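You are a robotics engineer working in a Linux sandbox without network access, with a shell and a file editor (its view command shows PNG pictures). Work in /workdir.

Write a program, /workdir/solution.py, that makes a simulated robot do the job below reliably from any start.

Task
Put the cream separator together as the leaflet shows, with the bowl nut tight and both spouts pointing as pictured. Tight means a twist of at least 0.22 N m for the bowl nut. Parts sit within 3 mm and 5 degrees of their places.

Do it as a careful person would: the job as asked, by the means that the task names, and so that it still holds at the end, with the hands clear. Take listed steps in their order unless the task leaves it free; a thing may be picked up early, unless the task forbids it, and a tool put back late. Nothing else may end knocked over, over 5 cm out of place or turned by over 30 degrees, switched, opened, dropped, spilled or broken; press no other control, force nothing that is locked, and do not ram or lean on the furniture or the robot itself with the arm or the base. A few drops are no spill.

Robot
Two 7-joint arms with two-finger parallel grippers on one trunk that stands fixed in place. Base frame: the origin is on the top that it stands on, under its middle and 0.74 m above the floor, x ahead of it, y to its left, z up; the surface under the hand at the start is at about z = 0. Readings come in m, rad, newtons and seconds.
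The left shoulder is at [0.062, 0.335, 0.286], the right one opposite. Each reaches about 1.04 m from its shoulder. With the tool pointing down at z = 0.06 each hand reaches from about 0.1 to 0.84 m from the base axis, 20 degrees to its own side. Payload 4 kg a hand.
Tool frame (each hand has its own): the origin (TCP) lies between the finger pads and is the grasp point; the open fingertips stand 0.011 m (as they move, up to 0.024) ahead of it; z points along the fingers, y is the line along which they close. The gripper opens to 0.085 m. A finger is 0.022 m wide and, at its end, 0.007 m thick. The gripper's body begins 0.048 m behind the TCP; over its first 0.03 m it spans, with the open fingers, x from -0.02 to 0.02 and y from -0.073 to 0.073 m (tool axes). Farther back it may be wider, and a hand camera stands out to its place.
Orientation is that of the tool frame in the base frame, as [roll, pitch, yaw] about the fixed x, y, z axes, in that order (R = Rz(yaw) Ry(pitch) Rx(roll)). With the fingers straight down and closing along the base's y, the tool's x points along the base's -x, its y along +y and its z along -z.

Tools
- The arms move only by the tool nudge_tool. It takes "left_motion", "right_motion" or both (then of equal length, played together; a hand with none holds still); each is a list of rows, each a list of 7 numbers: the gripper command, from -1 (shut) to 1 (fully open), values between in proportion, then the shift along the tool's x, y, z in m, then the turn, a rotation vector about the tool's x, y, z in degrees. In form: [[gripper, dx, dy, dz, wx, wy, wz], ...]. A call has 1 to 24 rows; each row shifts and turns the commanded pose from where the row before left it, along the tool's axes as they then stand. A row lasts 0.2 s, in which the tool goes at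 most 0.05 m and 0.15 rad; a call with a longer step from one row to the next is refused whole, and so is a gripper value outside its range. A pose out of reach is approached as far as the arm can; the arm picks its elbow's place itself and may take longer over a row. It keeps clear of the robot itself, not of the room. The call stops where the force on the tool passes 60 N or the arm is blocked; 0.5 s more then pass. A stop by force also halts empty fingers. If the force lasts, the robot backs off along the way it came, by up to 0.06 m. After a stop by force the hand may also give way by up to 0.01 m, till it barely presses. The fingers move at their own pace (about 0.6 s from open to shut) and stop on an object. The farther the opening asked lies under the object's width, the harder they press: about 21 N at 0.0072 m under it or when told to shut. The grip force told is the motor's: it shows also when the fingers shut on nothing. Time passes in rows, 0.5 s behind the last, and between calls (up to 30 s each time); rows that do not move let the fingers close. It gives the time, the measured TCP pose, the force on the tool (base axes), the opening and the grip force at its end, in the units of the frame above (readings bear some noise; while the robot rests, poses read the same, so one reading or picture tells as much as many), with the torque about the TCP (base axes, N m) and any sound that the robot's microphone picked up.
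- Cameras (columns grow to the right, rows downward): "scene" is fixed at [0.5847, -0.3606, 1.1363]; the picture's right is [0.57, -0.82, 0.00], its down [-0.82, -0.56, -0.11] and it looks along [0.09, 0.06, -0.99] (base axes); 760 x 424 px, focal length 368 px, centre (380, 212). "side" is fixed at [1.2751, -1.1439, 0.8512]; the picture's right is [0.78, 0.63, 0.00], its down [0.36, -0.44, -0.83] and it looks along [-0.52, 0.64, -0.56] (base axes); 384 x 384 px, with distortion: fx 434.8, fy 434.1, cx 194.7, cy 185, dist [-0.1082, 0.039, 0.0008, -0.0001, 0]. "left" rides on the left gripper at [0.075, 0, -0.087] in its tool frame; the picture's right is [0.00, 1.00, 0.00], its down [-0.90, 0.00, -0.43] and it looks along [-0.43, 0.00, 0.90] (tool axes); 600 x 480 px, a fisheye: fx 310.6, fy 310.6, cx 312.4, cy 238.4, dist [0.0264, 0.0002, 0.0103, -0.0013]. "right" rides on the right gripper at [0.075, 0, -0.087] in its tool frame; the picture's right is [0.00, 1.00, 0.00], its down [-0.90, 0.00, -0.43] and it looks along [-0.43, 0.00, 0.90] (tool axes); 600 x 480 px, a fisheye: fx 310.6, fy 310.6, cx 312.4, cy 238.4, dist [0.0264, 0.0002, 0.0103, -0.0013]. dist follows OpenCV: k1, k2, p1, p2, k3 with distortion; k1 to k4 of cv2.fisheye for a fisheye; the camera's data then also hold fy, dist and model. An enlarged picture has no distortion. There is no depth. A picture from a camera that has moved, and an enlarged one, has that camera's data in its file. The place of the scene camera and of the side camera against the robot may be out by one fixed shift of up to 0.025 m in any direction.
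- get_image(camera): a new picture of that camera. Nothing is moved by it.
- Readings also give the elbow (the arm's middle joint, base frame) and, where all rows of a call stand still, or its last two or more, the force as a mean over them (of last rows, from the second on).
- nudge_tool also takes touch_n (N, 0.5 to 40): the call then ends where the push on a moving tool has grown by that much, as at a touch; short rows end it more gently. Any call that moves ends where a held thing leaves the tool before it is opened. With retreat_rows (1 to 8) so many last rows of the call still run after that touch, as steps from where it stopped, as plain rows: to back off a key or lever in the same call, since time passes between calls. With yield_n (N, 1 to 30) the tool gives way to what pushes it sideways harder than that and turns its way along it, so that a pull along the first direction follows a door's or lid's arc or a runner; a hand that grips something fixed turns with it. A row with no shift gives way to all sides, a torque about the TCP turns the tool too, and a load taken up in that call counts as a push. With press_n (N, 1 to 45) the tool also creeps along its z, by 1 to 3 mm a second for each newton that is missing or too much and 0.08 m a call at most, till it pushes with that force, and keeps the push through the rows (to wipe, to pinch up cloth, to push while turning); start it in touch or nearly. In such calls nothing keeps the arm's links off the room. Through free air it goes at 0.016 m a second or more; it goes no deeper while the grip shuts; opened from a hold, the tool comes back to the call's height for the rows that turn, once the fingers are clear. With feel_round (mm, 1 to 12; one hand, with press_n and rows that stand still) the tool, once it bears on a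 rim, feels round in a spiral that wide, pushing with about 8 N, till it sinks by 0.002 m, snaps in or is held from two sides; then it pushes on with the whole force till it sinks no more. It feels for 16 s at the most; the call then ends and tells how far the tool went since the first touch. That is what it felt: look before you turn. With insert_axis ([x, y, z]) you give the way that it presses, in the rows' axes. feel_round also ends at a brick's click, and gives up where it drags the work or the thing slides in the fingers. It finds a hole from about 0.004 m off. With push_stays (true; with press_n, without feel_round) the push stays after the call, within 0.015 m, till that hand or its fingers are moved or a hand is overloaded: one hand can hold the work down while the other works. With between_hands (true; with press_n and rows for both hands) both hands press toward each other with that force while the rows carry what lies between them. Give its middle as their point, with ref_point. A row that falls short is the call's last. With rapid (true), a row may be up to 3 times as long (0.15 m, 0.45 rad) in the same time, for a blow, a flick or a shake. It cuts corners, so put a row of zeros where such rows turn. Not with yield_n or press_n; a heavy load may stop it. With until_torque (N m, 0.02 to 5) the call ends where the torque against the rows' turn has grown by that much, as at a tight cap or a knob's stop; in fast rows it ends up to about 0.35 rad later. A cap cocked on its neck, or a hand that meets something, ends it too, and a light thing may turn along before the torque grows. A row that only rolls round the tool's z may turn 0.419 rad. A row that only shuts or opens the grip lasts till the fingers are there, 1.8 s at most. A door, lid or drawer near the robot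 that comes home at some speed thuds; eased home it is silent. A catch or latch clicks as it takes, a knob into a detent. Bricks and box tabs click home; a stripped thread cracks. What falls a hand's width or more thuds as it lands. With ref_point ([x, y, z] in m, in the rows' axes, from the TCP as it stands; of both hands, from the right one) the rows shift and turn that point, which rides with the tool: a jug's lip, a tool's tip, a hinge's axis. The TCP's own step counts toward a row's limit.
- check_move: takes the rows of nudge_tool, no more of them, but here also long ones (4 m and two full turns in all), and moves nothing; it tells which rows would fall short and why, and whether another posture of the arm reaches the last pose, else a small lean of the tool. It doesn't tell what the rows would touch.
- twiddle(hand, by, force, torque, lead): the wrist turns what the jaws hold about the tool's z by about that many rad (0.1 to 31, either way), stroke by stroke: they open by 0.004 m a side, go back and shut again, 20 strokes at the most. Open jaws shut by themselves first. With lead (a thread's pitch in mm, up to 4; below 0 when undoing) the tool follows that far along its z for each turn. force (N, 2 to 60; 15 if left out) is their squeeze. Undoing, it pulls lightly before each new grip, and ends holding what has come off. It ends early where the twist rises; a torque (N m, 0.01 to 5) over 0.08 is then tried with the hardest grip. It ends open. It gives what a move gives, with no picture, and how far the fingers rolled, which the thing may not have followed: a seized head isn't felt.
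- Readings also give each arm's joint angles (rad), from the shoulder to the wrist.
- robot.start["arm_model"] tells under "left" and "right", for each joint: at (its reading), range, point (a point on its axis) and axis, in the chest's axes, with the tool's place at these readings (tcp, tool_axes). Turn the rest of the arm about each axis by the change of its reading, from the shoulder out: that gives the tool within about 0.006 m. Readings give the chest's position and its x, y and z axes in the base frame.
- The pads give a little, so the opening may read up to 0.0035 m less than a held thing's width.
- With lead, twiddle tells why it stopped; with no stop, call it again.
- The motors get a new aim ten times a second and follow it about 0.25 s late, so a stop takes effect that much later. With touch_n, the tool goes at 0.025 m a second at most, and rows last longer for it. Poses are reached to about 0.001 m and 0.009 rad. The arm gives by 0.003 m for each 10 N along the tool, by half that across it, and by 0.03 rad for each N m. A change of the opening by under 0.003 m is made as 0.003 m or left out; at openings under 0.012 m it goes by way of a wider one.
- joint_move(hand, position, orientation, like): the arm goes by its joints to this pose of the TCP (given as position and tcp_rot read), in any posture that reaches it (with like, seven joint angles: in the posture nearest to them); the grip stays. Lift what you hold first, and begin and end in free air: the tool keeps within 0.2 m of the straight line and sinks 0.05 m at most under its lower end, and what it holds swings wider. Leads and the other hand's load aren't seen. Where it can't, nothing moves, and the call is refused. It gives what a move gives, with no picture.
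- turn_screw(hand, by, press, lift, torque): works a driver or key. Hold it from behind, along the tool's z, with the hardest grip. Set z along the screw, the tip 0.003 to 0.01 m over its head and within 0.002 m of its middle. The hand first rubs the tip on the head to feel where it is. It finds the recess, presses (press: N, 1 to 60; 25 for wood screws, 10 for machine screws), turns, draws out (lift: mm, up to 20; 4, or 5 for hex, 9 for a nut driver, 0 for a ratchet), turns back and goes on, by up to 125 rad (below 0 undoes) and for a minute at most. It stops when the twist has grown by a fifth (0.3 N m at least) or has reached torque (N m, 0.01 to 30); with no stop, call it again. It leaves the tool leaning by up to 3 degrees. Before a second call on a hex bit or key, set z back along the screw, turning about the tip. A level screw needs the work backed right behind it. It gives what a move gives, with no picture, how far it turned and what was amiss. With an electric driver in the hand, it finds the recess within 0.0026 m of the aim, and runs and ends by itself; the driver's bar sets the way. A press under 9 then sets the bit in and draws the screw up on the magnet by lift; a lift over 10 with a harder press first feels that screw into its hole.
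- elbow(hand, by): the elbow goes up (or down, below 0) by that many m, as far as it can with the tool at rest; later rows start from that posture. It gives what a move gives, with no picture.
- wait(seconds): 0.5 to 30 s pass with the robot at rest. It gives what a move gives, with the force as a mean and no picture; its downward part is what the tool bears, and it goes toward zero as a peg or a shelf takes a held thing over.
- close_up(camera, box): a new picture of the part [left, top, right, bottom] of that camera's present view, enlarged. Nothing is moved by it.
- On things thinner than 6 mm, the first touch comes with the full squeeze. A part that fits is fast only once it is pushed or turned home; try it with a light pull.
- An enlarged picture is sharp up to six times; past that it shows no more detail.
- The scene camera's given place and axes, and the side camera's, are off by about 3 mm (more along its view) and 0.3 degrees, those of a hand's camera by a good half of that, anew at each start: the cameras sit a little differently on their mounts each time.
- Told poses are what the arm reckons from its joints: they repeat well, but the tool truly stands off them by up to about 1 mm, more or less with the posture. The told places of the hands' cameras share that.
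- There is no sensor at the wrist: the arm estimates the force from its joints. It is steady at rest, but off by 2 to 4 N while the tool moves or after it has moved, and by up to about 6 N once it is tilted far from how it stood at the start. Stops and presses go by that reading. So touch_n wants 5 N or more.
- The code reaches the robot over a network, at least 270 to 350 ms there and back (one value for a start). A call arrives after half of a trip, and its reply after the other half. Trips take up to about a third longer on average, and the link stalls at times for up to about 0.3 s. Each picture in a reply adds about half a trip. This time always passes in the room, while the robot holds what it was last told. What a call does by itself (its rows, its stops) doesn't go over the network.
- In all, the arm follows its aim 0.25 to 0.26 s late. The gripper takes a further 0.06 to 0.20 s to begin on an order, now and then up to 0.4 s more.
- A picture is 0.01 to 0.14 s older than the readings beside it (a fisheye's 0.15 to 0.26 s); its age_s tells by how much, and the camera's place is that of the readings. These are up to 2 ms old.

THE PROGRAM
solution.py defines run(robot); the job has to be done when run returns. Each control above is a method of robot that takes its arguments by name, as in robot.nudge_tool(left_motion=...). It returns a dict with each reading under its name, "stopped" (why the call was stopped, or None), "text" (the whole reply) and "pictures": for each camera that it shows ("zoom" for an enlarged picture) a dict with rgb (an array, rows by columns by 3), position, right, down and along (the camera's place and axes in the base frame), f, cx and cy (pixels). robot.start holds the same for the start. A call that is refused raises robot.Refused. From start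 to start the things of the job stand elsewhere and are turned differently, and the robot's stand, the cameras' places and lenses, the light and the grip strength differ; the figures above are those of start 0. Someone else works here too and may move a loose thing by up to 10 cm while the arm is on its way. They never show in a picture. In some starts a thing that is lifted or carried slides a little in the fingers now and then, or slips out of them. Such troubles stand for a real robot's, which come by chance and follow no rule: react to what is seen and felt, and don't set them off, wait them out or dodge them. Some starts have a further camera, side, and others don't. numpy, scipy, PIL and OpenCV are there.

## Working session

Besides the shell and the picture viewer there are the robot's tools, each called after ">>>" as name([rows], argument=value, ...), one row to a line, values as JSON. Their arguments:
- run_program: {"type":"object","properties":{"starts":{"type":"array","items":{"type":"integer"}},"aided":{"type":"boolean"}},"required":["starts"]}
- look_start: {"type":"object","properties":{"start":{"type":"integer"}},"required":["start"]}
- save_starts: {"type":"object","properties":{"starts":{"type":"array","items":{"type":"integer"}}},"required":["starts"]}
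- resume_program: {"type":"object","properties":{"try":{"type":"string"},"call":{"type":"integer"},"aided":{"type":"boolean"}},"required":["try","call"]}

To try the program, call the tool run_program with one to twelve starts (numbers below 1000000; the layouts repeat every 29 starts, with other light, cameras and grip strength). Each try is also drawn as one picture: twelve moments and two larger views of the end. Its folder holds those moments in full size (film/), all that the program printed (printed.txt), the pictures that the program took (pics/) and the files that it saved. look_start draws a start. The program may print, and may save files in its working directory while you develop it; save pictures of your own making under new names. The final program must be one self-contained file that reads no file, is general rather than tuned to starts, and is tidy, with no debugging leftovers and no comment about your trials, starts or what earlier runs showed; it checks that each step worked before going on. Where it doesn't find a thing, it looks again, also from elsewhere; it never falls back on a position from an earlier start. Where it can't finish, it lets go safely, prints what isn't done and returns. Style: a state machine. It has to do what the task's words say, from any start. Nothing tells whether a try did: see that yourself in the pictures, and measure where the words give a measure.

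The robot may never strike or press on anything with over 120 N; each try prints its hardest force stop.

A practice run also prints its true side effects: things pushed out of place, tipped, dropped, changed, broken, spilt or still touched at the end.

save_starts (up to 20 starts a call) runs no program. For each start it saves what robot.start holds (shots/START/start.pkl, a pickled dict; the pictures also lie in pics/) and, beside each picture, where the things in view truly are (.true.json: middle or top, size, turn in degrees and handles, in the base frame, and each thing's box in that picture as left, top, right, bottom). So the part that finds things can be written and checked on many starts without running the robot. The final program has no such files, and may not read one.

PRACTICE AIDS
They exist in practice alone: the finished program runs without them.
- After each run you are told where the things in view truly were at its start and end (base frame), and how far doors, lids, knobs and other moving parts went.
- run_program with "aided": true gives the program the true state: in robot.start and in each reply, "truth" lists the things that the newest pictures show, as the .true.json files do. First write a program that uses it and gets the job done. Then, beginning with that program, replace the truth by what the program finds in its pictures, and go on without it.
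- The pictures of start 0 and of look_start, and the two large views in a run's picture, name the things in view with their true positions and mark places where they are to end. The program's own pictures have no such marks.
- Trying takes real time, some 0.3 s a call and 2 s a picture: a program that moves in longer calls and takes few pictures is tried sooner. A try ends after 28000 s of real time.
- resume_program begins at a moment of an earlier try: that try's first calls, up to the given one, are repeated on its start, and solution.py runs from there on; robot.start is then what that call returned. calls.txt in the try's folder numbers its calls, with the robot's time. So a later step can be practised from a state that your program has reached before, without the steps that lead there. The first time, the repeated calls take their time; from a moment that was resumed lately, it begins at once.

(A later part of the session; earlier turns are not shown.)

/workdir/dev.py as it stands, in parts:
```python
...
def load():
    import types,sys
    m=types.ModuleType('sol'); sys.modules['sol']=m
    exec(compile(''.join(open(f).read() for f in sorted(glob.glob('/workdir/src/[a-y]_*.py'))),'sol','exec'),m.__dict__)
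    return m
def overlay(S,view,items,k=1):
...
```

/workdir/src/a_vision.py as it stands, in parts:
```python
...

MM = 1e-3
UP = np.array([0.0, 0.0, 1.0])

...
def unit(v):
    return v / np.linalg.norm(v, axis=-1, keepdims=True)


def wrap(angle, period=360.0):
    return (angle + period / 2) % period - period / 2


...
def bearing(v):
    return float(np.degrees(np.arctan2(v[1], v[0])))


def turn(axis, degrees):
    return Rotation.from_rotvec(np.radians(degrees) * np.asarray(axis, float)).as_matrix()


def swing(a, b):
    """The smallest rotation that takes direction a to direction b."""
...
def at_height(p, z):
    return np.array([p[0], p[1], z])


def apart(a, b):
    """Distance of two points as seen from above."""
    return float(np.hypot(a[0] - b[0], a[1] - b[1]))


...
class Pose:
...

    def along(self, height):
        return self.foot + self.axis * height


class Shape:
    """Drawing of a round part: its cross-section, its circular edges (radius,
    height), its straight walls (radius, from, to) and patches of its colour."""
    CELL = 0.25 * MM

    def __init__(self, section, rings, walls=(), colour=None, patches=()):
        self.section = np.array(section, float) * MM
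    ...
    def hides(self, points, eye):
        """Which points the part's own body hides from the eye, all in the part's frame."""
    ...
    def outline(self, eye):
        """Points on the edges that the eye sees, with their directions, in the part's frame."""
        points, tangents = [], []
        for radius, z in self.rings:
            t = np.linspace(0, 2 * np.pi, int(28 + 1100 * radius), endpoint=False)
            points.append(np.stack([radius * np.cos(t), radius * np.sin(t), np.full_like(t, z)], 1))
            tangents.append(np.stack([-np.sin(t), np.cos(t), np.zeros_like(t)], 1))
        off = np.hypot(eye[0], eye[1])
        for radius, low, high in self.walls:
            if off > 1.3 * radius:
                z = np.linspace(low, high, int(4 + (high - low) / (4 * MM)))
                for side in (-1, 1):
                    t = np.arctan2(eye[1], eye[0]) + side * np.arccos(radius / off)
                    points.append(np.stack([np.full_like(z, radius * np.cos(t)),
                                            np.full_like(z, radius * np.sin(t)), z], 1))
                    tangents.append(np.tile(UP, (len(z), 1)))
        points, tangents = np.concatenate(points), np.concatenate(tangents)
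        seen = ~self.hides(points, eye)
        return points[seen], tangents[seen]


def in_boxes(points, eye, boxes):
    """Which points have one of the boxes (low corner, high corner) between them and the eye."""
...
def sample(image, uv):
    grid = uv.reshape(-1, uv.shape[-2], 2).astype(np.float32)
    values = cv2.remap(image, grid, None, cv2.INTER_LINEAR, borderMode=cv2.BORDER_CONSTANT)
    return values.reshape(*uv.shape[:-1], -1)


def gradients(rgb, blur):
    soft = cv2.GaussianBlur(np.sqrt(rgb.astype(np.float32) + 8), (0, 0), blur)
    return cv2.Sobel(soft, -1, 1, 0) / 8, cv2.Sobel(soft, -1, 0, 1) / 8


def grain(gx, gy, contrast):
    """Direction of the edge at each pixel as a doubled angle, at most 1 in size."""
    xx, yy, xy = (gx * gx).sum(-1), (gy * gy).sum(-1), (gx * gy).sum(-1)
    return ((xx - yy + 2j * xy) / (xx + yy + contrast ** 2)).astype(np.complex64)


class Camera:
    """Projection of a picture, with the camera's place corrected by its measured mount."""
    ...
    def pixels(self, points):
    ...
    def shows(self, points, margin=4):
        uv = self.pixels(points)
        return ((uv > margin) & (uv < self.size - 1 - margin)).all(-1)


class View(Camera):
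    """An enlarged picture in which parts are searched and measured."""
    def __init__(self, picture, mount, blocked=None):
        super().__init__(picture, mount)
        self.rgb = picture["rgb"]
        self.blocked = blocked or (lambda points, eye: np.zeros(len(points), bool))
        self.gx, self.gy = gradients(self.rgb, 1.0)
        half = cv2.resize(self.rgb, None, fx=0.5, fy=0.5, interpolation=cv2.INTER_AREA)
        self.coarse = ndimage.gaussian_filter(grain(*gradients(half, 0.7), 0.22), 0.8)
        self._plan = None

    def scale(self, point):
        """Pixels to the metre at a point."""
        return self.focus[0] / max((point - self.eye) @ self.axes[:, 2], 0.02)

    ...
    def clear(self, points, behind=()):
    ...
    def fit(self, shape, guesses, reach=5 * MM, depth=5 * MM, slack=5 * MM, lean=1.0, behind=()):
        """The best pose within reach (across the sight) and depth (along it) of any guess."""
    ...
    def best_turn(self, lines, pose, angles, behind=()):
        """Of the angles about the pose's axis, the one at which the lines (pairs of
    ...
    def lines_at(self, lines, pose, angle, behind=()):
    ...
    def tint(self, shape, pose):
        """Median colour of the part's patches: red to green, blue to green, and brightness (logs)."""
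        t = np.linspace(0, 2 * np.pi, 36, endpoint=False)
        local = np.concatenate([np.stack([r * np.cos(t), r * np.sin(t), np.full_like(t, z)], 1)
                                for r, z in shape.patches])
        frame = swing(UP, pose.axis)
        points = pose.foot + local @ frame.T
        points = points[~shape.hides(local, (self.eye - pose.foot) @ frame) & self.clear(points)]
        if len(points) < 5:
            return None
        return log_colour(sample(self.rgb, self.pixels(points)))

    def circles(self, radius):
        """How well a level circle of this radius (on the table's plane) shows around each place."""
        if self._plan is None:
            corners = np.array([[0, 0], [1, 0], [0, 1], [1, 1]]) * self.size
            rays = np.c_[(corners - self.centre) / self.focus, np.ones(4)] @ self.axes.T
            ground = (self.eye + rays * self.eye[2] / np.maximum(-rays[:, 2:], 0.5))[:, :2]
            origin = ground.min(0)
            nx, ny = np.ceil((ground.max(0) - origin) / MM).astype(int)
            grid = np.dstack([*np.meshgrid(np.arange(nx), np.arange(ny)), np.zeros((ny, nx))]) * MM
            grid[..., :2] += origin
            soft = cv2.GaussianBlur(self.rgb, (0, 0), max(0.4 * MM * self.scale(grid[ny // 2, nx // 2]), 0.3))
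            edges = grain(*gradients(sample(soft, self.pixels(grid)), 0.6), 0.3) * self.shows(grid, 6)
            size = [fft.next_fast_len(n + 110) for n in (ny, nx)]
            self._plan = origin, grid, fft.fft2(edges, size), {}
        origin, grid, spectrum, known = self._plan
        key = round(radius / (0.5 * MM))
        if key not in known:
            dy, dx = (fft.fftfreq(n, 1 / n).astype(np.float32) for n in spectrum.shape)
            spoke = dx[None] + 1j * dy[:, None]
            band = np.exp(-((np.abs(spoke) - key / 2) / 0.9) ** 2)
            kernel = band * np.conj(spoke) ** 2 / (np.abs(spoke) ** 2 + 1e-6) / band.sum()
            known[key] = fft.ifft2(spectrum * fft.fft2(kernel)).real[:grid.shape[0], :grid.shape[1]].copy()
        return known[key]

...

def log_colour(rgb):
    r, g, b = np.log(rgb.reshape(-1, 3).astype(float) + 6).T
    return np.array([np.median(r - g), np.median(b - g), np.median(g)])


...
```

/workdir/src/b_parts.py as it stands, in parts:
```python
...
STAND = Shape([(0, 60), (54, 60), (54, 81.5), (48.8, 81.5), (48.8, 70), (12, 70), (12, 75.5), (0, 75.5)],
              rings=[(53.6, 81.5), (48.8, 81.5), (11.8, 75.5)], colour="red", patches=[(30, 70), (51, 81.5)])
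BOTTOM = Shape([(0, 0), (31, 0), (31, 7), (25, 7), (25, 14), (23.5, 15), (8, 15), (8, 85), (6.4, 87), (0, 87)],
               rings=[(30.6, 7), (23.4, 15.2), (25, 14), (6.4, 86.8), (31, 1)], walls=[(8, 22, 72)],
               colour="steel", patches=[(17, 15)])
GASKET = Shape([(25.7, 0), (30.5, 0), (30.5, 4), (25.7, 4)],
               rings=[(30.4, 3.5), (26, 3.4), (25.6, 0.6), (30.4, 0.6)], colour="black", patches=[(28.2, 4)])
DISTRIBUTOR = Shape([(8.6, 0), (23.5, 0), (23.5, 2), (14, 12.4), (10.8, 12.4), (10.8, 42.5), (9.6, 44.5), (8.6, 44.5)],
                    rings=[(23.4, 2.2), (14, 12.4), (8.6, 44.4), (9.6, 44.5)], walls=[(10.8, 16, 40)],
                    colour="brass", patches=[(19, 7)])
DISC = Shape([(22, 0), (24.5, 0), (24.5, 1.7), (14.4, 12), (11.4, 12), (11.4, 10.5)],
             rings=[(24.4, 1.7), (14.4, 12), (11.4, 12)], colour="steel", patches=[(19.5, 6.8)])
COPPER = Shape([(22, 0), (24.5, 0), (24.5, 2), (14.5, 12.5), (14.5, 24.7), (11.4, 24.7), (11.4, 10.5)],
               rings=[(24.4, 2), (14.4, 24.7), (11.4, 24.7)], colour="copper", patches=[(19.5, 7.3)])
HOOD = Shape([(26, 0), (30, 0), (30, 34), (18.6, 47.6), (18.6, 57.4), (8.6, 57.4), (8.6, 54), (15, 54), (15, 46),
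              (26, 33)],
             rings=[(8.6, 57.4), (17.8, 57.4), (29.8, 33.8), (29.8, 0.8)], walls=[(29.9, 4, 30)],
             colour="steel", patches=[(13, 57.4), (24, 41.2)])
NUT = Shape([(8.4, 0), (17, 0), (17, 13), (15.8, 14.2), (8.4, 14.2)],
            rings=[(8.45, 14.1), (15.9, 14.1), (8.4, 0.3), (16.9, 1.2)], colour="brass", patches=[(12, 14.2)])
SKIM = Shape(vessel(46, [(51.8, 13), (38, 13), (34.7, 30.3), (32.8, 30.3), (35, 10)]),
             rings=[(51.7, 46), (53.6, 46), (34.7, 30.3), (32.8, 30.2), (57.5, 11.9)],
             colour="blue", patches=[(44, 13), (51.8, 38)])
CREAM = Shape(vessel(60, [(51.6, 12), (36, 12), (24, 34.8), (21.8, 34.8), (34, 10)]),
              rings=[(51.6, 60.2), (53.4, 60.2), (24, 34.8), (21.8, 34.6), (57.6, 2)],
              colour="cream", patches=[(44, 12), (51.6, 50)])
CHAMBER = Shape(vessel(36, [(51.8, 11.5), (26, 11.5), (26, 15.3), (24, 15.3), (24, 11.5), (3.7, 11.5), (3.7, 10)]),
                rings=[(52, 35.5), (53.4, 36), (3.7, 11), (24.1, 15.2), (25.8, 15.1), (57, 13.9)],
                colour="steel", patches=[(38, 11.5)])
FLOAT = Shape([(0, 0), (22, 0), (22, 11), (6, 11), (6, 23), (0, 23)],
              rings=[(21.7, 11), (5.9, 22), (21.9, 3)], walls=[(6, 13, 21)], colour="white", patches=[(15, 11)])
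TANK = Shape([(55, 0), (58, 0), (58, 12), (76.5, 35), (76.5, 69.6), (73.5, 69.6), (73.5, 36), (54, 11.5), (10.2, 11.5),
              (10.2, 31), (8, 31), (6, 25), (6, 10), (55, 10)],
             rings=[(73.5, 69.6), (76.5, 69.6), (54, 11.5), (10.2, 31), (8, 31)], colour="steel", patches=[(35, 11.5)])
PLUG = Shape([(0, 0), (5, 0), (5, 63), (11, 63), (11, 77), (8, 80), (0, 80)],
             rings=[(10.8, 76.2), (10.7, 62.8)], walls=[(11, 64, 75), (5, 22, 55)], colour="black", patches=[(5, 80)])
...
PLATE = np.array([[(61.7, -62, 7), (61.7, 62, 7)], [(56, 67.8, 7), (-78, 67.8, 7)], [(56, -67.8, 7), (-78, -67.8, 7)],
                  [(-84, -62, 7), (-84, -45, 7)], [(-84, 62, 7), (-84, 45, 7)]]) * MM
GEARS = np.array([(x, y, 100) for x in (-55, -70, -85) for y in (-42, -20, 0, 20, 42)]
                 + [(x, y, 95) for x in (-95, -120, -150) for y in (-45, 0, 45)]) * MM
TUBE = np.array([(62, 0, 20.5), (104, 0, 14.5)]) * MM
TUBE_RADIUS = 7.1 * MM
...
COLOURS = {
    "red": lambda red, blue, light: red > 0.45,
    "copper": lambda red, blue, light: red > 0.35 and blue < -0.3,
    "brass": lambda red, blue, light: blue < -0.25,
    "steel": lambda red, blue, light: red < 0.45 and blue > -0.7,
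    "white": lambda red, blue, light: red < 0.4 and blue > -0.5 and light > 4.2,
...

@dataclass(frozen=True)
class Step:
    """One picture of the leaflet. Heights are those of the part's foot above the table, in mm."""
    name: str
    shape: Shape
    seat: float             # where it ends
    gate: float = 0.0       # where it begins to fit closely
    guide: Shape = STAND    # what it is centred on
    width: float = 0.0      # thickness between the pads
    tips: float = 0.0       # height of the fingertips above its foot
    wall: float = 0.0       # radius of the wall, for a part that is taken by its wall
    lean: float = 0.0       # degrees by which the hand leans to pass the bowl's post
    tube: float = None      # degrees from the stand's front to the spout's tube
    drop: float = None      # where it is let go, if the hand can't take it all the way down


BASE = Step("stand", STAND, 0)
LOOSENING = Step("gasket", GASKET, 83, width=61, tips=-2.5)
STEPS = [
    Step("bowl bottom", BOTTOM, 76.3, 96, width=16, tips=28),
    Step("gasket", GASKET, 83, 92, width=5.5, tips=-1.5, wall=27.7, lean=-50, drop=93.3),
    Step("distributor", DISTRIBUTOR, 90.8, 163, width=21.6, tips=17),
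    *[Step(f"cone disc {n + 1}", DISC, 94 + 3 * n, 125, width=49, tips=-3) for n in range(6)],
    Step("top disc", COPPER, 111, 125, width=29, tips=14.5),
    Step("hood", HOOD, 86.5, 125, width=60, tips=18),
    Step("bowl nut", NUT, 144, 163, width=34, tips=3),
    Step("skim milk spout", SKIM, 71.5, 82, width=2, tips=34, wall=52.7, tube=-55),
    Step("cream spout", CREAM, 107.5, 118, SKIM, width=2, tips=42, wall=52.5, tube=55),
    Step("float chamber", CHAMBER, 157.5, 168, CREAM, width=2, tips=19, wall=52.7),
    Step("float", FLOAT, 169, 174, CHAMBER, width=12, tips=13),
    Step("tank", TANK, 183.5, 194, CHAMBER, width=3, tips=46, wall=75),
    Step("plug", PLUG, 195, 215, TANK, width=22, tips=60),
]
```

View /workdir/v/a.png

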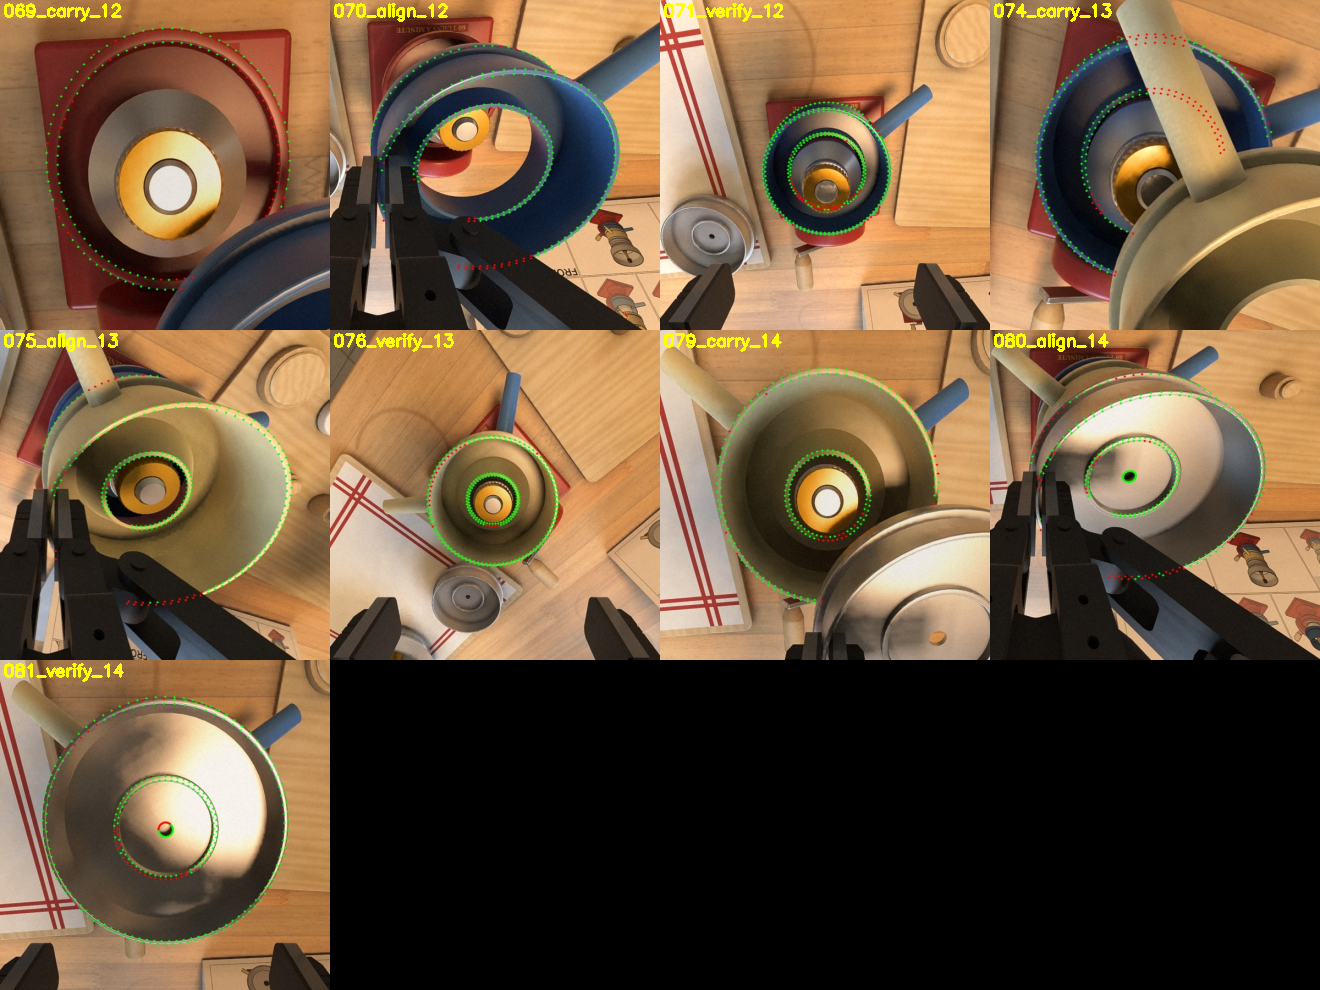

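```bash
cd /workdir && python3 - <<'E'
import re
p='src/a_vision.py'; s=open(p).read()
a=s.index('    def circles(self, radius):'); b=s.index('def log_colour(rgb):')
new='''
class Plan:
    """The edges of a picture laid out on the table's plane, one cell to the millimetre."""

    def __init__(self, view):
        self.view = view
        corners = np.array([[0, 0], [1, 0], [0, 1], [1, 1]]) * view.size
        rays = np.c_[(corners - view.centre) / view.focus, np.ones(4)] @ view.axes.T
        ground = (view.eye + rays * view.eye[2] / np.maximum(-rays[:, 2:], 0.5))[:, :2]
        self.origin = ground.min(0)
        nx, ny = np.ceil((ground.max(0) - self.origin) / MM).astype(int)
        self.cells = np.dstack(np.meshgrid(np.arange(nx), np.arange(ny))).astype(np.float32)
        grid = np.dstack([self.origin + self.cells * MM, np.zeros((ny, nx))])
        soft = cv2.GaussianBlur(view.rgb, (0, 0), max(0.4 * MM * view.scale(grid[ny // 2, nx // 2]), 0.3))
        edges = grain(*gradients(sample(soft, view.pixels(grid)), 0.6), 0.3) * view.shows(grid, 6)
        self.spectrum = fft.fft2(edges, [fft.next_fast_len(n + 110) for n in (ny, nx)])

    def circles(self, radius):
        """How well a circle of this radius shows around each cell."""
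        span = np.arange(-int(radius / MM) - 3, int(radius / MM) + 4)
        spoke = span[None] + 1j * span[:, None]
        band = np.exp(-((np.abs(spoke) - radius / MM) / 0.9) ** 2)
        kernel = np.zeros_like(self.spectrum)
        kernel[np.ix_(span, span)] = band * np.conj(spoke) ** 2 / (np.abs(spoke) ** 2 + 1e-6) / band.sum()
        rows, cols = self.cells.shape[:2]
        return fft.ifft2(self.spectrum * fft.fft2(kernel)).real[:rows, :cols].copy()

    def search(self, shape, levels, count):
        """The likeliest places of an upright part, each as its poses at one or more of the levels."""
        eye, peaks = self.view.eye, []
        under_eye = ((eye[:2] - self.origin) / MM).astype(np.float32)
        for level in levels:
            total, weights = 0.0, 0.0
            for radius, z in shape.rings:
                weight = np.sqrt(radius) * np.mean(~shape.hides(circle(radius, z, 12), np.array([0.06, 0, 0.3])))
                grown = float(eye[2] / (eye[2] - level - z))
                seen_at = under_eye + (self.cells - under_eye) * grown
                total = total + float(weight) * sample(self.circles(radius * grown), seen_at)[..., 0]
                weights += float(weight)
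            total /= weights
            for v, u in np.argwhere((total == cv2.dilate(total, np.ones((15, 15)))) & (total > 0.1)):
                peaks.append((total[v, u], Pose(at_height(self.origin + self.cells[v, u] * MM, level))))
        places = []
        for _, pose in sorted(peaks, key=lambda peak: -peak[0]):
            same = [place for place in places if apart(place[0].foot, pose.foot) < 10 * MM]
            if same:
                same[0].append(pose)
            elif len(places) < count:
                places.append([pose])
        return places


'''
s=s[:a].rstrip('\n')+'\n\n'+new+s[b:]
s=s.replace("        self._plan = None\n","")
s=s.replace('''@dataclass
class Pose:''','''def circle(radius, z, count):
    t = np.linspace(0, 2 * np.pi, count, endpoint=False)
    return np.stack([radius * np.cos(t), radius * np.sin(t), np.full_like(t, z)], 1)


@dataclass
class Pose:''')
s=s.replace('''            t = np.linspace(0, 2 * np.pi, int(28 + 1100 * radius), endpoint=False)
            points.append(np.stack([radius * np.cos(t), radius * np.sin(t), np.full_like(t, z)], 1))
            tangents.append(np.stack([-np.sin(t), np.cos(t), np.zeros_like(t)], 1))
''','''            points.append(circle(radius, z, int(28 + 1100 * radius)))
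            tangents.append(np.cross(UP, points[-1]) / radius)
''')
s=s.replace('''        t = np.linspace(0, 2 * np.pi, 36, endpoint=False)
        local = np.concatenate([np.stack([r * np.cos(t), r * np.sin(t), np.full_like(t, z)], 1)
                                for r, z in shape.patches])
''','''        local = np.concatenate([circle(radius, z, 36) for radius, z in shape.patches])
''')
s=s.replace('''    def along(self, height):
        return self.foot + self.axis * height
''','''    def along(self, height):
        return self.foot + self.axis * height

    def tipped(self, height):
        """This pose, and poses tipped to all sides about the point at a height on its axis."""
        frame = swing(UP, self.axis)
        axes = [frame @ unit(point) for slope, count in ((0, 1), (0.2, 6), (0.45, 12))
                for point in circle(slope, 1.0, count)]
        return [Pose(self.along(height) - height * axis, axis) for axis in axes]
''')
s=s.replace("MM = 1e-3\n","cv2.setNumThreads(1)\n\nMM = 1e-3\n",1)
open(p,'w').write(s)

p='src/b_parts.py'; s=open(p).read()
s=s.replace("rings=[(51.7, 46), (53.6, 46), (34.7, 30.3), (32.8, 30.2), (57.5, 11.9)]","rings=[(51.5, 45.1), (53.3, 45.1), (34.6, 29.1), (32.8, 30.2), (57.3, 10.5)]")
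s=s.replace("rings=[(51.6, 60.2), (53.4, 60.2), (24, 34.8), (21.8, 34.6), (57.6, 2)]","rings=[(51.3, 60), (53, 60), (23.9, 34.2), (21.7, 34.2), (57.6, 1)]")
s=s.replace("rings=[(52, 35.5), (53.4, 36), (3.7, 11), (24.1, 15.2), (25.8, 15.1), (57, 13.9)]","rings=[(52, 34.6), (53.1, 35.7), (3.8, 10.3), (24, 14.6), (25.8, 14.2), (56.6, 10.4)]")
a=s.index('@dataclass(frozen=True)\nclass Step')
s=s[:a]+'''@dataclass(frozen=True)
class Step:
    """One picture of the leaflet. Heights are those of the part's foot above the table, in mm."""
    name: str
    shape: Shape
    seat: float             # where it ends
    gate: float             # where it begins to fit closely
    guide: Shape = STAND    # what it is centred on
    width: float = 0.0      # thickness between the pads
    tips: float = 0.0       # height of the fingertips above its foot
    wall: float = 0.0       # radius of the wall, for a part that is taken by its wall
    lean: float = 0.0       # degrees by which the hand leans to pass the bowl's post
    tube: float = None      # degrees from the stand's front to the spout's tube
    short: float = 0.0      # how far above its seat the hand's straight way ends


LOOSENING = Step("gasket", GASKET, 83, 92, width=61, tips=-2.5)
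STEPS = [
    Step("bowl bottom", BOTTOM, 76.3, 96, width=16, tips=28),
    Step("gasket", GASKET, 83, 92, width=5.5, tips=-1.5, wall=27.7, lean=-50, short=10.3),
    Step("distributor", DISTRIBUTOR, 90.3, 163, width=21.6, tips=17),
    *[Step(f"cone disc {n + 1}", DISC, 94 + 3.25 * n, 135, width=49, tips=-3, short=0 if n else 3) for n in range(6)],
    Step("top disc", COPPER, 113.3, 135, width=29, tips=14.5),
    Step("hood", HOOD, 86.8, 125, width=60, tips=18),
    Step("bowl nut", NUT, 144, 163, width=34, tips=3, short=11.6),
    Step("skim milk spout", SKIM, 73.6, 82, width=3, tips=34, wall=52.7, tube=-55),
    Step("cream spout", CREAM, 111.7, 120, SKIM, width=3, tips=42, wall=52.5, tube=55),
    Step("float chamber", CHAMBER, 163.7, 172, CREAM, width=3, tips=19, wall=52.7),
    Step("float", FLOAT, 174, 179, CHAMBER, width=12, tips=13),
    Step("tank", TANK, 191.7, 200, CHAMBER, width=4, tips=46, wall=75),
    Step("plug", PLUG, 203, 223, TANK, width=22, tips=62),
]
'''
open(p,'w').write(s)
E
cat > src/c_hand.py <<'E'


# ------------------------------------------------------------------- hands

DOWN = np.diag([-1.0, 1.0, -1.0])
FULLY_OPEN = 85 * MM
PAD_WIDTH = 22 * MM
CAMERA_IN_TOOL = np.array([0.075, 0.0, -0.087])
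SHOULDERS = {"right": np.array([0.062, -0.335, 0.286]), "left": np.array([0.062, 0.335, 0.286])}


def attitude(yaw, lean=0.0):
    """Tool axes with the fingers down and the camera facing yaw; lean raises the camera's gaze."""
    return turn(UP, yaw) @ DOWN @ turn([0, 1, 0], -lean)


def tip_and_yaw(axes):
    """Tool axes as a tipping of the fingers (rotation vector) and a yaw within the wrist's range."""
    tip = swing(-UP, axes[:, 2])
    return Rotation.from_matrix(tip).as_rotvec(), wrap(bearing(-(tip.T @ axes)[:, 0]) - 137) + 137


def fingertips(width):
    """How far the fingertips stand ahead of the TCP at an opening."""
    return np.interp(width / MM, [16, 34, 49, 61, 85], [24.0, 23.0, 21.0, 18.4, 11.0]) * MM


def gripper_boxes(width):
    """The gripper at an opening as boxes in the tool's frame: six for the fingers, four for the body."""
    w, tip = width / 2 / MM, fingertips(width) / MM
    finger = [((-11, w, tip - 38), (11, w + 8, tip)),
              ((-14, w, tip - 46), (14, w + 22, tip - 34)),
              ((-18, w, tip - 62), (18, w + 33, tip - 44))]
    body = [((-20, 0, -110), (20, 62 + w / 4, tip - 68)), ((-20, -62 - w / 4, -110), (20, 0, tip - 68)),
            ((-45, -45, -340), (45, 45, -76)), ((60, -16, -110), (92, 16, -72))]
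    return np.array(finger + [((a, -e, c), (d, -b, f)) for (a, b, c), (d, e, f) in finger] + body) * MM


class Interrupted(Exception):
    """A move ended early, or the hand lost what it held."""


class Hand:
    """One arm with its gripper and its camera."""

    def __init__(self, robot, side):
        self.robot, self.side = robot, side
        self.mount = np.zeros(6)
        self.opening = FULLY_OPEN
        self.hold = None    # the width of what the fingers hold
        self.read(robot.start)
        self.lens = robot.start["pictures"][side]
        self.lens_axes = self.axes.T @ np.array([self.lens[k] for k in ("right", "down", "along")]).T

    def read(self, reply):
        """Takes over the readings of a reply; gives the reason if the call was stopped."""
        self.place = np.array(reply[f"{self.side}_position"], float)
        self.axes = Rotation.from_euler("xyz", reply[f"{self.side}_tcp_rot"]).as_matrix()
        self.width = reply[f"{self.side}_width"]
        self.joints = np.array(reply[f"{self.side}_joint angles"], float)
        stop = reply.get("stopped") or ""
        if self.hold and ("left the tool" in stop or self.width < max(self.hold - 4 * MM, self.hold / 2)):
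            self.hold = None
            raise Interrupted("the part left the fingers")
        return stop

    @property
    def yaw(self):
        return tip_and_yaw(self.axes)[1]

    def reaches(self, place, axes):
        return np.linalg.norm(place - 0.31 * axes[:, 2] - SHOULDERS[self.side]) < 0.71

    def is_at(self, place, axes, within, degrees):
        twist = np.degrees(Rotation.from_matrix(self.axes.T @ axes).magnitude())
        return np.linalg.norm(place - self.place) < within and twist < degrees

    def row(self, shift=(0, 0, 0), rotation=(0, 0, 0)):
        return [2 * self.opening / FULLY_OPEN - 1, *map(float, shift), *map(float, rotation)]

    def play(self, rows, **options):
        return self.read(self.robot.nudge_tool(**{f"{self.side}_motion": rows}, **options))

    def way(self, stops, pace):
        """Poses (place, axes) that lead from the present one through the stops, up to pace metres apart."""
        poses = [(self.place, self.axes)]
        for goal, goal_axes in stops:
            start, (tip, yaw), (goal_tip, goal_yaw) = poses[-1][0], tip_and_yaw(poses[-1][1]), tip_and_yaw(goal_axes)
            angle = np.hypot(np.radians(goal_yaw - yaw), np.linalg.norm(goal_tip - tip))
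            count = int(max(np.linalg.norm(goal - start) / pace, angle / 0.13)) + 1
            for share in np.arange(1, count + 1) / count:
                tipping = Rotation.from_rotvec(tip + share * (goal_tip - tip)).as_matrix()
                poses.append((start + share * (goal - start), tipping @ attitude(yaw + share * (goal_yaw - yaw))))
        return poses

    def follow(self, poses, **options):
        """Moves along poses; gives the reason if it didn't get to their end."""
        for first in range(0, len(poses) - 1, 24):
            leg = poses[first:first + 25]
            rows = [self.row((goal - place) @ axes, Rotation.from_matrix(axes.T @ goal_axes).as_rotvec(degrees=True))
                    for (place, axes), (goal, goal_axes) in zip(leg, leg[1:])]
            stop = self.play(rows, **options)
            if stop or not self.is_at(*leg[-1], 10 * MM, 6):
                return stop or "out of reach"
        return ""

    def travel(self, *stops, pace=0.04):
        """Moves through free air."""
        stop = self.follow(self.way(stops, pace))
        if stop:
            raise Interrupted(stop)

    def settle(self, place, axes, within):
        """Corrects the pose until the readings are there."""
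        for _ in range(3):
            if not self.is_at(place, axes, within, 1.0):
                self.travel((place, axes), pace=0.02)

    def feel(self, place, pace=4.5 * MM, force=6.0):
        """Moves to a place unless it touches something; tells whether it did."""
        return bool(self.follow(self.way([(place, self.axes)], pace), touch_n=force))

    def grip(self, opening):
        self.opening, self.hold = float(min(opening, FULLY_OPEN)), None
        self.play([self.row()])

    def stance(self, target, axes, distance, slant=15.0):
        """The place from which the camera sees the target at a distance, slant degrees off the tool's z."""
        return target - axes @ (CAMERA_IN_TOOL + distance * turn([0, 1, 0], -slant) @ UP)

    def view(self, centre, radius):
        """An enlarged picture of what lies within the radius of a point."""
        place, axes = self.place, self.axes
        right, down, along = (axes @ self.lens_axes).T
        camera = Camera({**self.lens, "position": place + axes @ CAMERA_IN_TOOL,
                         "right": right, "down": down, "along": along}, self.mount)
        uv = camera.pixels(centre + radius * np.vstack([camera.axes.T[:2], -camera.axes.T[:2]]))
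        side = int(np.clip(np.ptp(uv, axis=0).max(), 90, camera.size.min()))
        corner = np.clip((uv.min(0) + uv.max(0) - side) / 2, 0, camera.size - side).astype(int)
        reply = self.robot.close_up(camera=self.side, box=[*corner.tolist(), *(corner + side).tolist()])
        fingers = gripper_boxes(self.width)[:6] + np.array([-1.5 * MM, 1.5 * MM])[:, None]
        return View(reply["pictures"]["zoom"], self.mount,
                    lambda points, eye: in_boxes((points - place) @ axes, (eye - place) @ axes, fingers))
E
cat > src/d_table.py <<'E'


# ------------------------------------------------------------------- table

LEVELS = np.array([0.0, 10.0, 22.5]) * MM   # the table, the trays, the pegs
SPOUTS = (SKIM, CREAM)


@dataclass(eq=False)
class Part:
    """A part that has been seen. Its turn is the bearing of a spout's tube or of the stand's front."""
    shape: Shape
    pose: Pose
    turn: float = 0.0

    @property
    def middle(self):
        return self.pose.along(self.shape.height / 2)

    @property
    def top(self):
        return self.pose.along(self.shape.height)

    @property
    def extent(self):
        """Radius about its axis within which all of it lies."""
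        return TUBE[1, 0] + TUBE_RADIUS if self.shape in SPOUTS else self.shape.radius

    def points(self):
        """Points all over it."""
        points = [circle(radius, z, int(12 + 600 * self.shape.radius)) for radius, z in self.shape.section]
        if self.shape is STAND:
            points.append(GEARS)
        if self.shape in SPOUTS:
            points += [np.linspace(*TUBE, 8) + np.array([0.003, y, TUBE_RADIUS]) for y in (-TUBE_RADIUS, TUBE_RADIUS)]
        return self.pose.foot + np.vstack(points) @ (swing(UP, self.pose.axis) @ turn(UP, self.turn)).T


def credit(view, shape, pose):
    """How well a picture bears out a part at a pose: its edges' support, less for a wrong colour
    and for a part that shows only in part."""
    frame = swing(UP, pose.axis)
    points = pose.foot + shape.outline((view.eye - pose.foot) @ frame)[0] @ frame.T
    tint = view.tint(shape, pose)
    coloured = tint is not None and COLOURS[shape.colour](*tint)
    return pose.support * min(1.0, view.clear(points).mean() + 0.25) * (1.0 if coloured else 0.6)


def measure_turn(view, part, spread=180):
    """Measures the bearing of a spout's tube or of the stand's front, within spread
    degrees of what it was; tells whether it showed."""
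    lines = PLATE if part.shape is STAND else tube_edges
    behind = [(part.shape, part.pose)]
    rough, _ = view.best_turn(lines, part.pose, part.turn + np.arange(-spread, spread, 1.5), behind)
    if part.shape is STAND:
        back = np.linspace((-76, -55, 7), (-76, 55, 7), 12) * MM
        rough = max((rough, rough + 180), key=lambda angle: log_colour(
            sample(view.rgb, view.pixels(part.pose.foot + back @ turn(UP, angle).T)))[0])
    angle, share = view.best_turn(lines, part.pose, rough + np.arange(-3, 3.1, 0.25), behind)
    if share > 0.3:
        part.turn = wrap(angle)
    return share > 0.3


def sightings(view, wanted):
    """What a picture may show of the wanted parts (shape: count), as (credit, part)."""
    plan, found = Plan(view), []
    for shape, count in wanted.items():
        for guesses in plan.search(shape, LEVELS[:1] if shape is STAND else LEVELS, 2 + count):
            part = Part(shape, view.fit(shape, guesses, reach=2 * MM, depth=0, slack=1.5 * MM))
            merit = credit(view, shape, part.pose)
            if merit > 0.5:
                if shape in (STAND, *SPOUTS):
                    measure_turn(view, part)
                found.append((merit, part))
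    return found


def sort_out(seen, wanted, known):
    """The likeliest of the sightings, no more than are wanted, clear of each other and of the known parts."""
    found = []
    for _, part in sorted(seen, key=lambda sighting: -sighting[0]):
        taken = sum(other.shape is part.shape for other in found)
        free = all(apart(part.middle, other.middle) > 0.75 * max(part.shape.radius, other.shape.radius) + 5 * MM
                   for other in [*known, *found])
        if free and taken < wanted[part.shape]:
            found.append(part)
    return found


def clearance(points, place, axes, opening):
    """The least gap between the points and a gripper that comes straight down to a pose."""
    points = points[np.hypot(*(points - place + 0.1 * axes[:, 2])[:, :2].T) < 0.2]
    gaps = [1.0]
    for drop in np.arange(0, 0.081, 0.02):
        local = (points - place - drop * UP) @ axes
        for low, high in gripper_boxes(opening):
            outside = np.maximum(low - local, local - high)
            gap = np.linalg.norm(np.maximum(outside, 0), axis=1) + np.minimum(outside.max(1), 0)
            gaps.append(gap.min(initial=1.0))
    return min(gaps)


def headroom(points, start, end, radius):
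    """The height above which something of this radius, under a gripper, passes from start to end."""
    way = (end - start)[:2]
    share = np.clip((points - start)[:, :2] @ way / max(way @ way, 1e-9), 0, 1)
    off = np.linalg.norm((points - start)[:, :2] - share[:, None] * way, axis=1)
    return float(np.max(points[:, 2] - 1.5 * np.maximum(off - radius, 0), initial=0.04))
E
cat > t11.py <<'E'
from dev import *
import resource,time,json,sys
from collections import Counter
S=load(); rss=lambda:resource.getrusage(resource.RUSAGE_SELF).ru_maxrss//1024
print('import',rss())
fs=sorted(glob.glob('runs/026_start1/pics/*_zoom.png'))[:10]
t=time.process_time()
seen=[]; wanted=Counter([S.STAND]+[s.shape for s in S.STEPS])
for f in fs:
    c=json.load(open(f[:-3]+'json')); c['rgb']=cv2.imread(f)[...,::-1].copy(); seen+=S.sightings(S.View(c,np.zeros(6)),wanted)
found=S.sort_out(seen,wanted,[])
name=lambda sh:next(n for n,v in S.__dict__.items() if v is sh)
print(len(found),'recognise',rss(),time.process_time()-t)
for m,p in sorted(seen,key=lambda s:-s[0]): print('*' if p in found else ' ',name(p.shape),'%.2f'%m,p.pose.foot*1e3,p.turn)
E
cat > src/e_job.py <<'E'
E
python3 t11.py
```

```text
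import 81
19 recognise 126 29.913355978
* DISC 0.99 [ 559.58 -485.21   22.8 ] 0.0
  DISC 0.99 [ 559.43 -485.51   22.82] 0.0
  DISC 0.98 [ 559.35 -485.49   22.88] 0.0
  DISC 0.98 [ 559.58 -485.18   22.82] 0.0
* COPPER 0.98 [ 564.15 -407.51   22.31] 0.0
* TANK 0.97 [446.52 157.6   10.23] 0.0
  COPPER 0.97 [ 564.16 -407.51   22.18] 0.0
* DISC 0.96 [ 644.18 -490.12   22.58] 0.0
* DISC 0.96 [ 554.81 -563.03   22.65] 0.0
* DISTRIBUTOR 0.96 [ 475.08 -480.18   10.04] 0.0
  DISC 0.95 [ 554.81 -563.13   22.59] 0.0
* DISC 0.95 [ 639.34 -568.11   22.56] 0.0
  DISC 0.95 [ 643.96 -490.53   22.71] 0.0
* DISC 0.94 [ 550.12 -640.75   22.49] 0.0
  DISC 0.94 [ 550.13 -640.67   22.55] 0.0
  DISC 0.89 [ 555.   -562.81   22.68] 0.0
* DISC 0.88 [ 634.71 -645.69   22.35] 0.0
  DISC 0.87 [ 554.99 -562.83   22.65] 0.0
* CREAM 0.85 [623.41 191.99  11.45] -82.75
* PLUG 0.85 [ 465.41 -635.68    9.85] 0.0
* GASKET 0.84 [ 653.25 -334.53   22.16] 0.0
* BOTTOM 0.83 [ 479.34 -402.64    9.93] 0.0
* NUT 0.80 [ 568.77 -329.59    9.88] 0.0
  NUT 0.79 [ 568.79 -329.63    9.88] 0.0
  GASKET 0.79 [ 652.95 -335.28   22.02] 0.0
* STAND 0.78 [ 542.15 -190.76    1.08] 0.0
  STAND 0.78 [ 542.27 -190.73    1.11] -0.25
* HOOD 0.77 [ 469.65 -557.48    9.56] 0.0
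* SKIM 0.75 [638.46 -13.57  11.49] 142.5
  HOOD 0.74 [ 470.46 -557.68    9.88] 0.0
  DISC 0.73 [ 639.55 -567.66   22.68] 0.0
* FLOAT 0.72 [ 648.43 -412.51    9.66] 0.0
  PLUG 0.71 [ 555.38 -577.17   22.27] 0.0
  PLUG 0.71 [ 555.42 -577.07   22.32] 0.0
  PLUG 0.70 [ 550.12 -641.61   22.41] 0.0
* CHAMBER 0.70 [439.29 -25.5    0.61] 0.0
  CHAMBER 0.69 [442.75 -29.26  11.25] 0.0
  TANK 0.68 [447.49 157.75  10.25] 0.0
  PLUG 0.68 [ 550.14 -641.6    22.38] 0.0
  DISTRIBUTOR 0.67 [ 474.95 -480.91   10.01] 0.0
  NUT 0.67 [ 569.16 -326.7     0.05] 0.0
  PLUG 0.66 [ 560.63 -412.67   22.56] 0.0
  NUT 0.64 [ 568.65 -329.84    9.9 ] 0.0
  GASKET 0.63 [ 564.78 -405.3    -0.32] 0.0
  BOTTOM 0.62 [ 479.45 -402.6     9.73] 0.0
  NUT 0.62 [ 565.37 -404.01   -0.34] 0.0
  NUT 0.61 [ 565.41 -404.03   -0.35] 0.0
  HOOD 0.60 [ 468.54 -555.02    0.31] 0.0
  GASKET 0.58 [ 565.01 -405.37   -0.06] 0.0
  GASKET 0.57 [ 550.17 -639.83   -0.16] 0.0
  PLUG 0.56 [608.05 191.24  10.02] 0.0
  GASKET 0.56 [ 549.99 -639.85   -0.27] 0.0
  CREAM 0.56 [623.47 192.02  10.54] -91.0
  CREAM 0.56 [450.32 -46.55  22.47] -7.0
  SKIM 0.56 [636.94 -12.75   9.61] -154.75
  PLUG 0.54 [ 563.66 -409.     -0.07] 0.0
  PLUG 0.54 [ 542.84 -192.24   22.2 ] 0.0
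  NUT 0.53 [ 549.89 -638.72    9.96] 0.0
  NUT 0.53 [ 550.47 -638.74   -0.23] 0.0
  PLUG 0.53 [ 484.62 -477.74   -0.02] 0.0
  GASKET 0.53 [ 644.67 -562.85   -0.11] 0.0
  GASKET 0.53 [ 555.16 -557.71   -0.07] 0.0
  PLUG 0.52 [ 542.75 -192.31   22.17] 0.0
  COPPER 0.51 [ 472.94 -481.26   -0.9 ] 0.0
```

```bash
cd /workdir && cat > t12.py <<'E'
from dev import *
S=load()
ims=[]
for f,tr in [('068_measure_12',143),('071_verify_12',-55),('073_measure_13',-90),('076_verify_13',51),('079_carry_14',51)]:
    r=pickle.load(open(f'runs/026_start1/ov/{f}.pkl','rb')); pic={**r['pic'],'rgb':cv2.imdecode(r['pic']['rgb'],1)}
    place,axes,w=r['hand']; boxes=S.gripper_boxes(w)[:6]+np.array([-1.5e-3,1.5e-3])[:,None]
    v=S.View(pic,r['mount'],lambda p,e:S.in_boxes((p-place)@axes,(e-place)@axes,boxes))
    sh=getattr(S,r['shape']); pose=v.fit(sh,[S.Pose(*r['pose'])],lean=3)
    part=S.Part(sh,pose); ok=S.measure_turn(v,part)
    print(f,pose.foot*1e3,pose.support,ok,part.turn,tr,[round(v.best_turn(S.tube_edges,pose,[a],[(sh,pose)])[1],2) for a in tr+np.arange(-8,9)])
    ims.append(overlay(S,v,[(sh,pose),v.lines_at(S.tube_edges,pose,part.turn,[(sh,pose)])]))
cv2.imwrite('v/a.png',np.hstack([cv2.resize(i,(450,450)) for i in ims[:4]]))
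E
python3 t12.py
```

```text
068_measure_12 [637.05 -11.55   9.82] 0.6421725239616614 True 143.0 143 [0.15, 0.15, 0.3, 0.35, 0.34, 0.42, 0.32, 0.22, 0.69, 0.33, 0.1, 0.12, 0.25, 0.29, 0.35, 0.29, 0.28]
071_verify_12 [ 541.16 -188.9    73.6 ] 0.7319277108433735 True -54.5 -55 [0.1, 0.06, 0.16, 0.23, 0.23, 0.28, 0.25, 0.18, 0.43, 0.47, 0.14, 0.15, 0.17, 0.23, 0.32, 0.36, 0.27]
073_measure_13 [623.97 190.81  11.78] 0.8063380281690141 True -89.25 -90 [0.24, 0.24, 0.3, 0.24, 0.15, 0.1, 0.27, 0.54, 0.45, 0.57, 0.47, 0.35, 0.24, 0.23, 0.19, 0.18, 0.25]
076_verify_13 [ 542.79 -188.69  111.71] 0.850909090909091 True 51.0 51 [0.15, 0.15, 0.14, 0.21, 0.25, 0.26, 0.21, 0.32, 0.5, 0.3, 0.09, 0.09, 0.09, 0.15, 0.21, 0.17, 0.25]
079_carry_14 [ 542.82 -188.32  111.52] 0.7454545454545455 True 51.0 51 [0.14, 0.12, 0.14, 0.17, 0.14, 0.1, 0.1, 0.2, 0.47, 0.18, 0.05, 0.09, 0.16, 0.14, 0.11, 0.1, 0.1]
```

View /workdir/v/a.png

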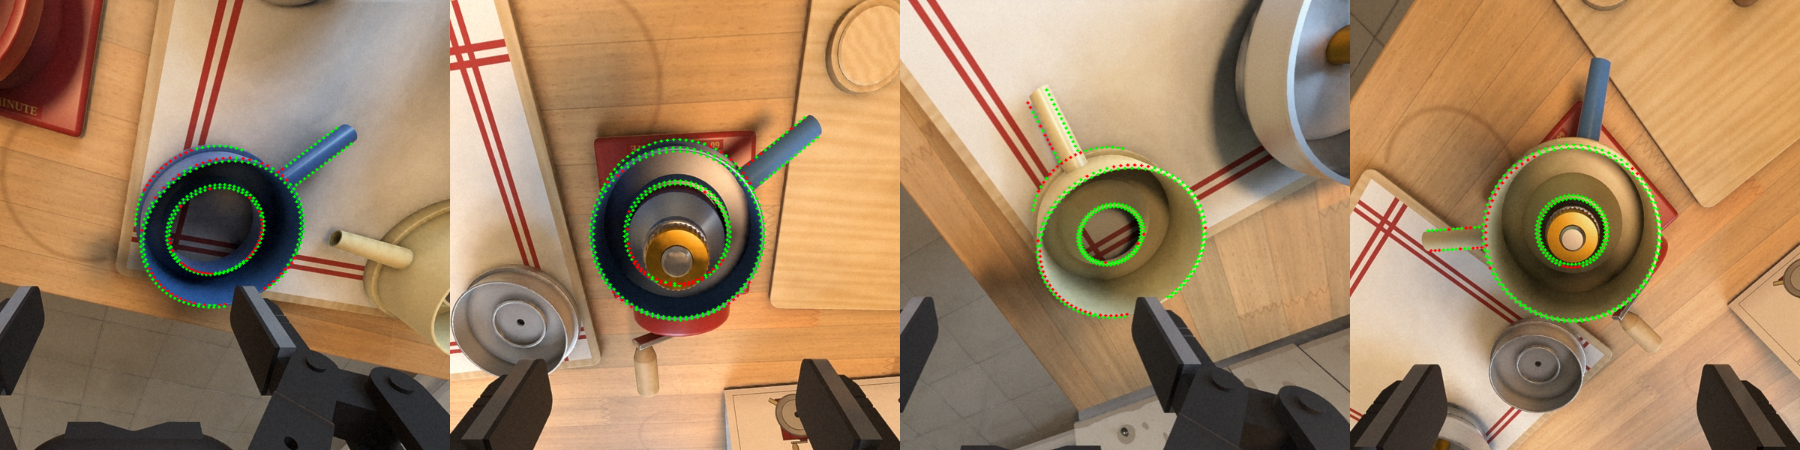

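```bash
cd /workdir && cat > t13.py <<'E'
from dev import *
import itertools
S=load()
D=[]
for f,tr in [('068_measure_12',143),('071_verify_12',-55),('070_align_12',-54.5),('074_carry_13',-55),('073_measure_13',-90),('076_verify_13',51),('079_carry_14',51)]:
    r=pickle.load(open(f'runs/026_start1/ov/{f}.pkl','rb')); pic={**r['pic'],'rgb':cv2.imdecode(r['pic']['rgb'],1)}
    v=S.View(pic,r['mount'])
    sh=getattr(S,r['shape']); pose=v.fit(sh,[S.Pose(*r['pose'])],lean=1)
    D.append((v,sh,pose,tr))
for grp in (D[:3],D[4:]):
  res=[]
  for z0,z1,rad in itertools.product([17,18.5,20,21.5,23],[10,11.5,13,14.5,16],[6.2,6.5,6.8,7.1,7.4]):
    S.TUBE=np.array([(62,0,z0),(104,0,z1)])*1e-3; S.TUBE_RADIUS=rad*1e-3
    o=[v.best_turn(S.tube_edges,pose,tr+np.arange(-1.5,1.6,.25),[]) for v,sh,pose,tr in grp]
    res.append((sum(x[1] for x in o),z0,z1,rad,np.round(o,2).tolist()))
  for x in sorted(res,reverse=True)[:6]: print(x)
  print()
E
time python3 t13.py
```

```text
(1.8531648608309608, 20, 16, 7.4, [[143.25, 0.69], [-54.25, 0.63], [-53.5, 0.53]])
(1.8448419044838007, 20, 14.5, 7.4, [[143.0, 0.69], [-54.5, 0.64], [-54.0, 0.52]])
(1.8269155736635794, 18.5, 11.5, 7.4, [[142.25, 0.7], [-54.75, 0.65], [-55.25, 0.48]])
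(1.8222305068940599, 17, 13, 7.4, [[142.25, 0.7], [-54.75, 0.64], [-55.0, 0.49]])
(1.8172235217472346, 18.5, 13, 7.4, [[142.5, 0.71], [-54.5, 0.63], [-54.75, 0.48]])
(1.811766833222181, 20, 13, 7.4, [[142.75, 0.67], [-54.5, 0.67], [-54.5, 0.47]])

(1.7255765708934294, 23, 11.5, 7.4, [[-90.5, 0.67], [51.25, 0.51], [51.0, 0.54]])
(1.7139187436759464, 21.5, 10, 7.4, [[-90.75, 0.66], [51.5, 0.52], [51.25, 0.54]])
(1.709686708225584, 23, 13, 7.4, [[-90.5, 0.68], [51.25, 0.52], [51.0, 0.51]])
(1.7038473559274867, 23, 10, 7.4, [[-90.5, 0.67], [51.25, 0.52], [51.0, 0.51]])
(1.6951904862547853, 21.5, 11.5, 7.4, [[-90.5, 0.66], [51.5, 0.51], [51.0, 0.52]])
(1.690508645837118, 18.5, 10, 7.4, [[-90.75, 0.65], [51.75, 0.51], [51.25, 0.52]])

real	0m3.121s
user	0m3.196s
sys	0m0.100s
```

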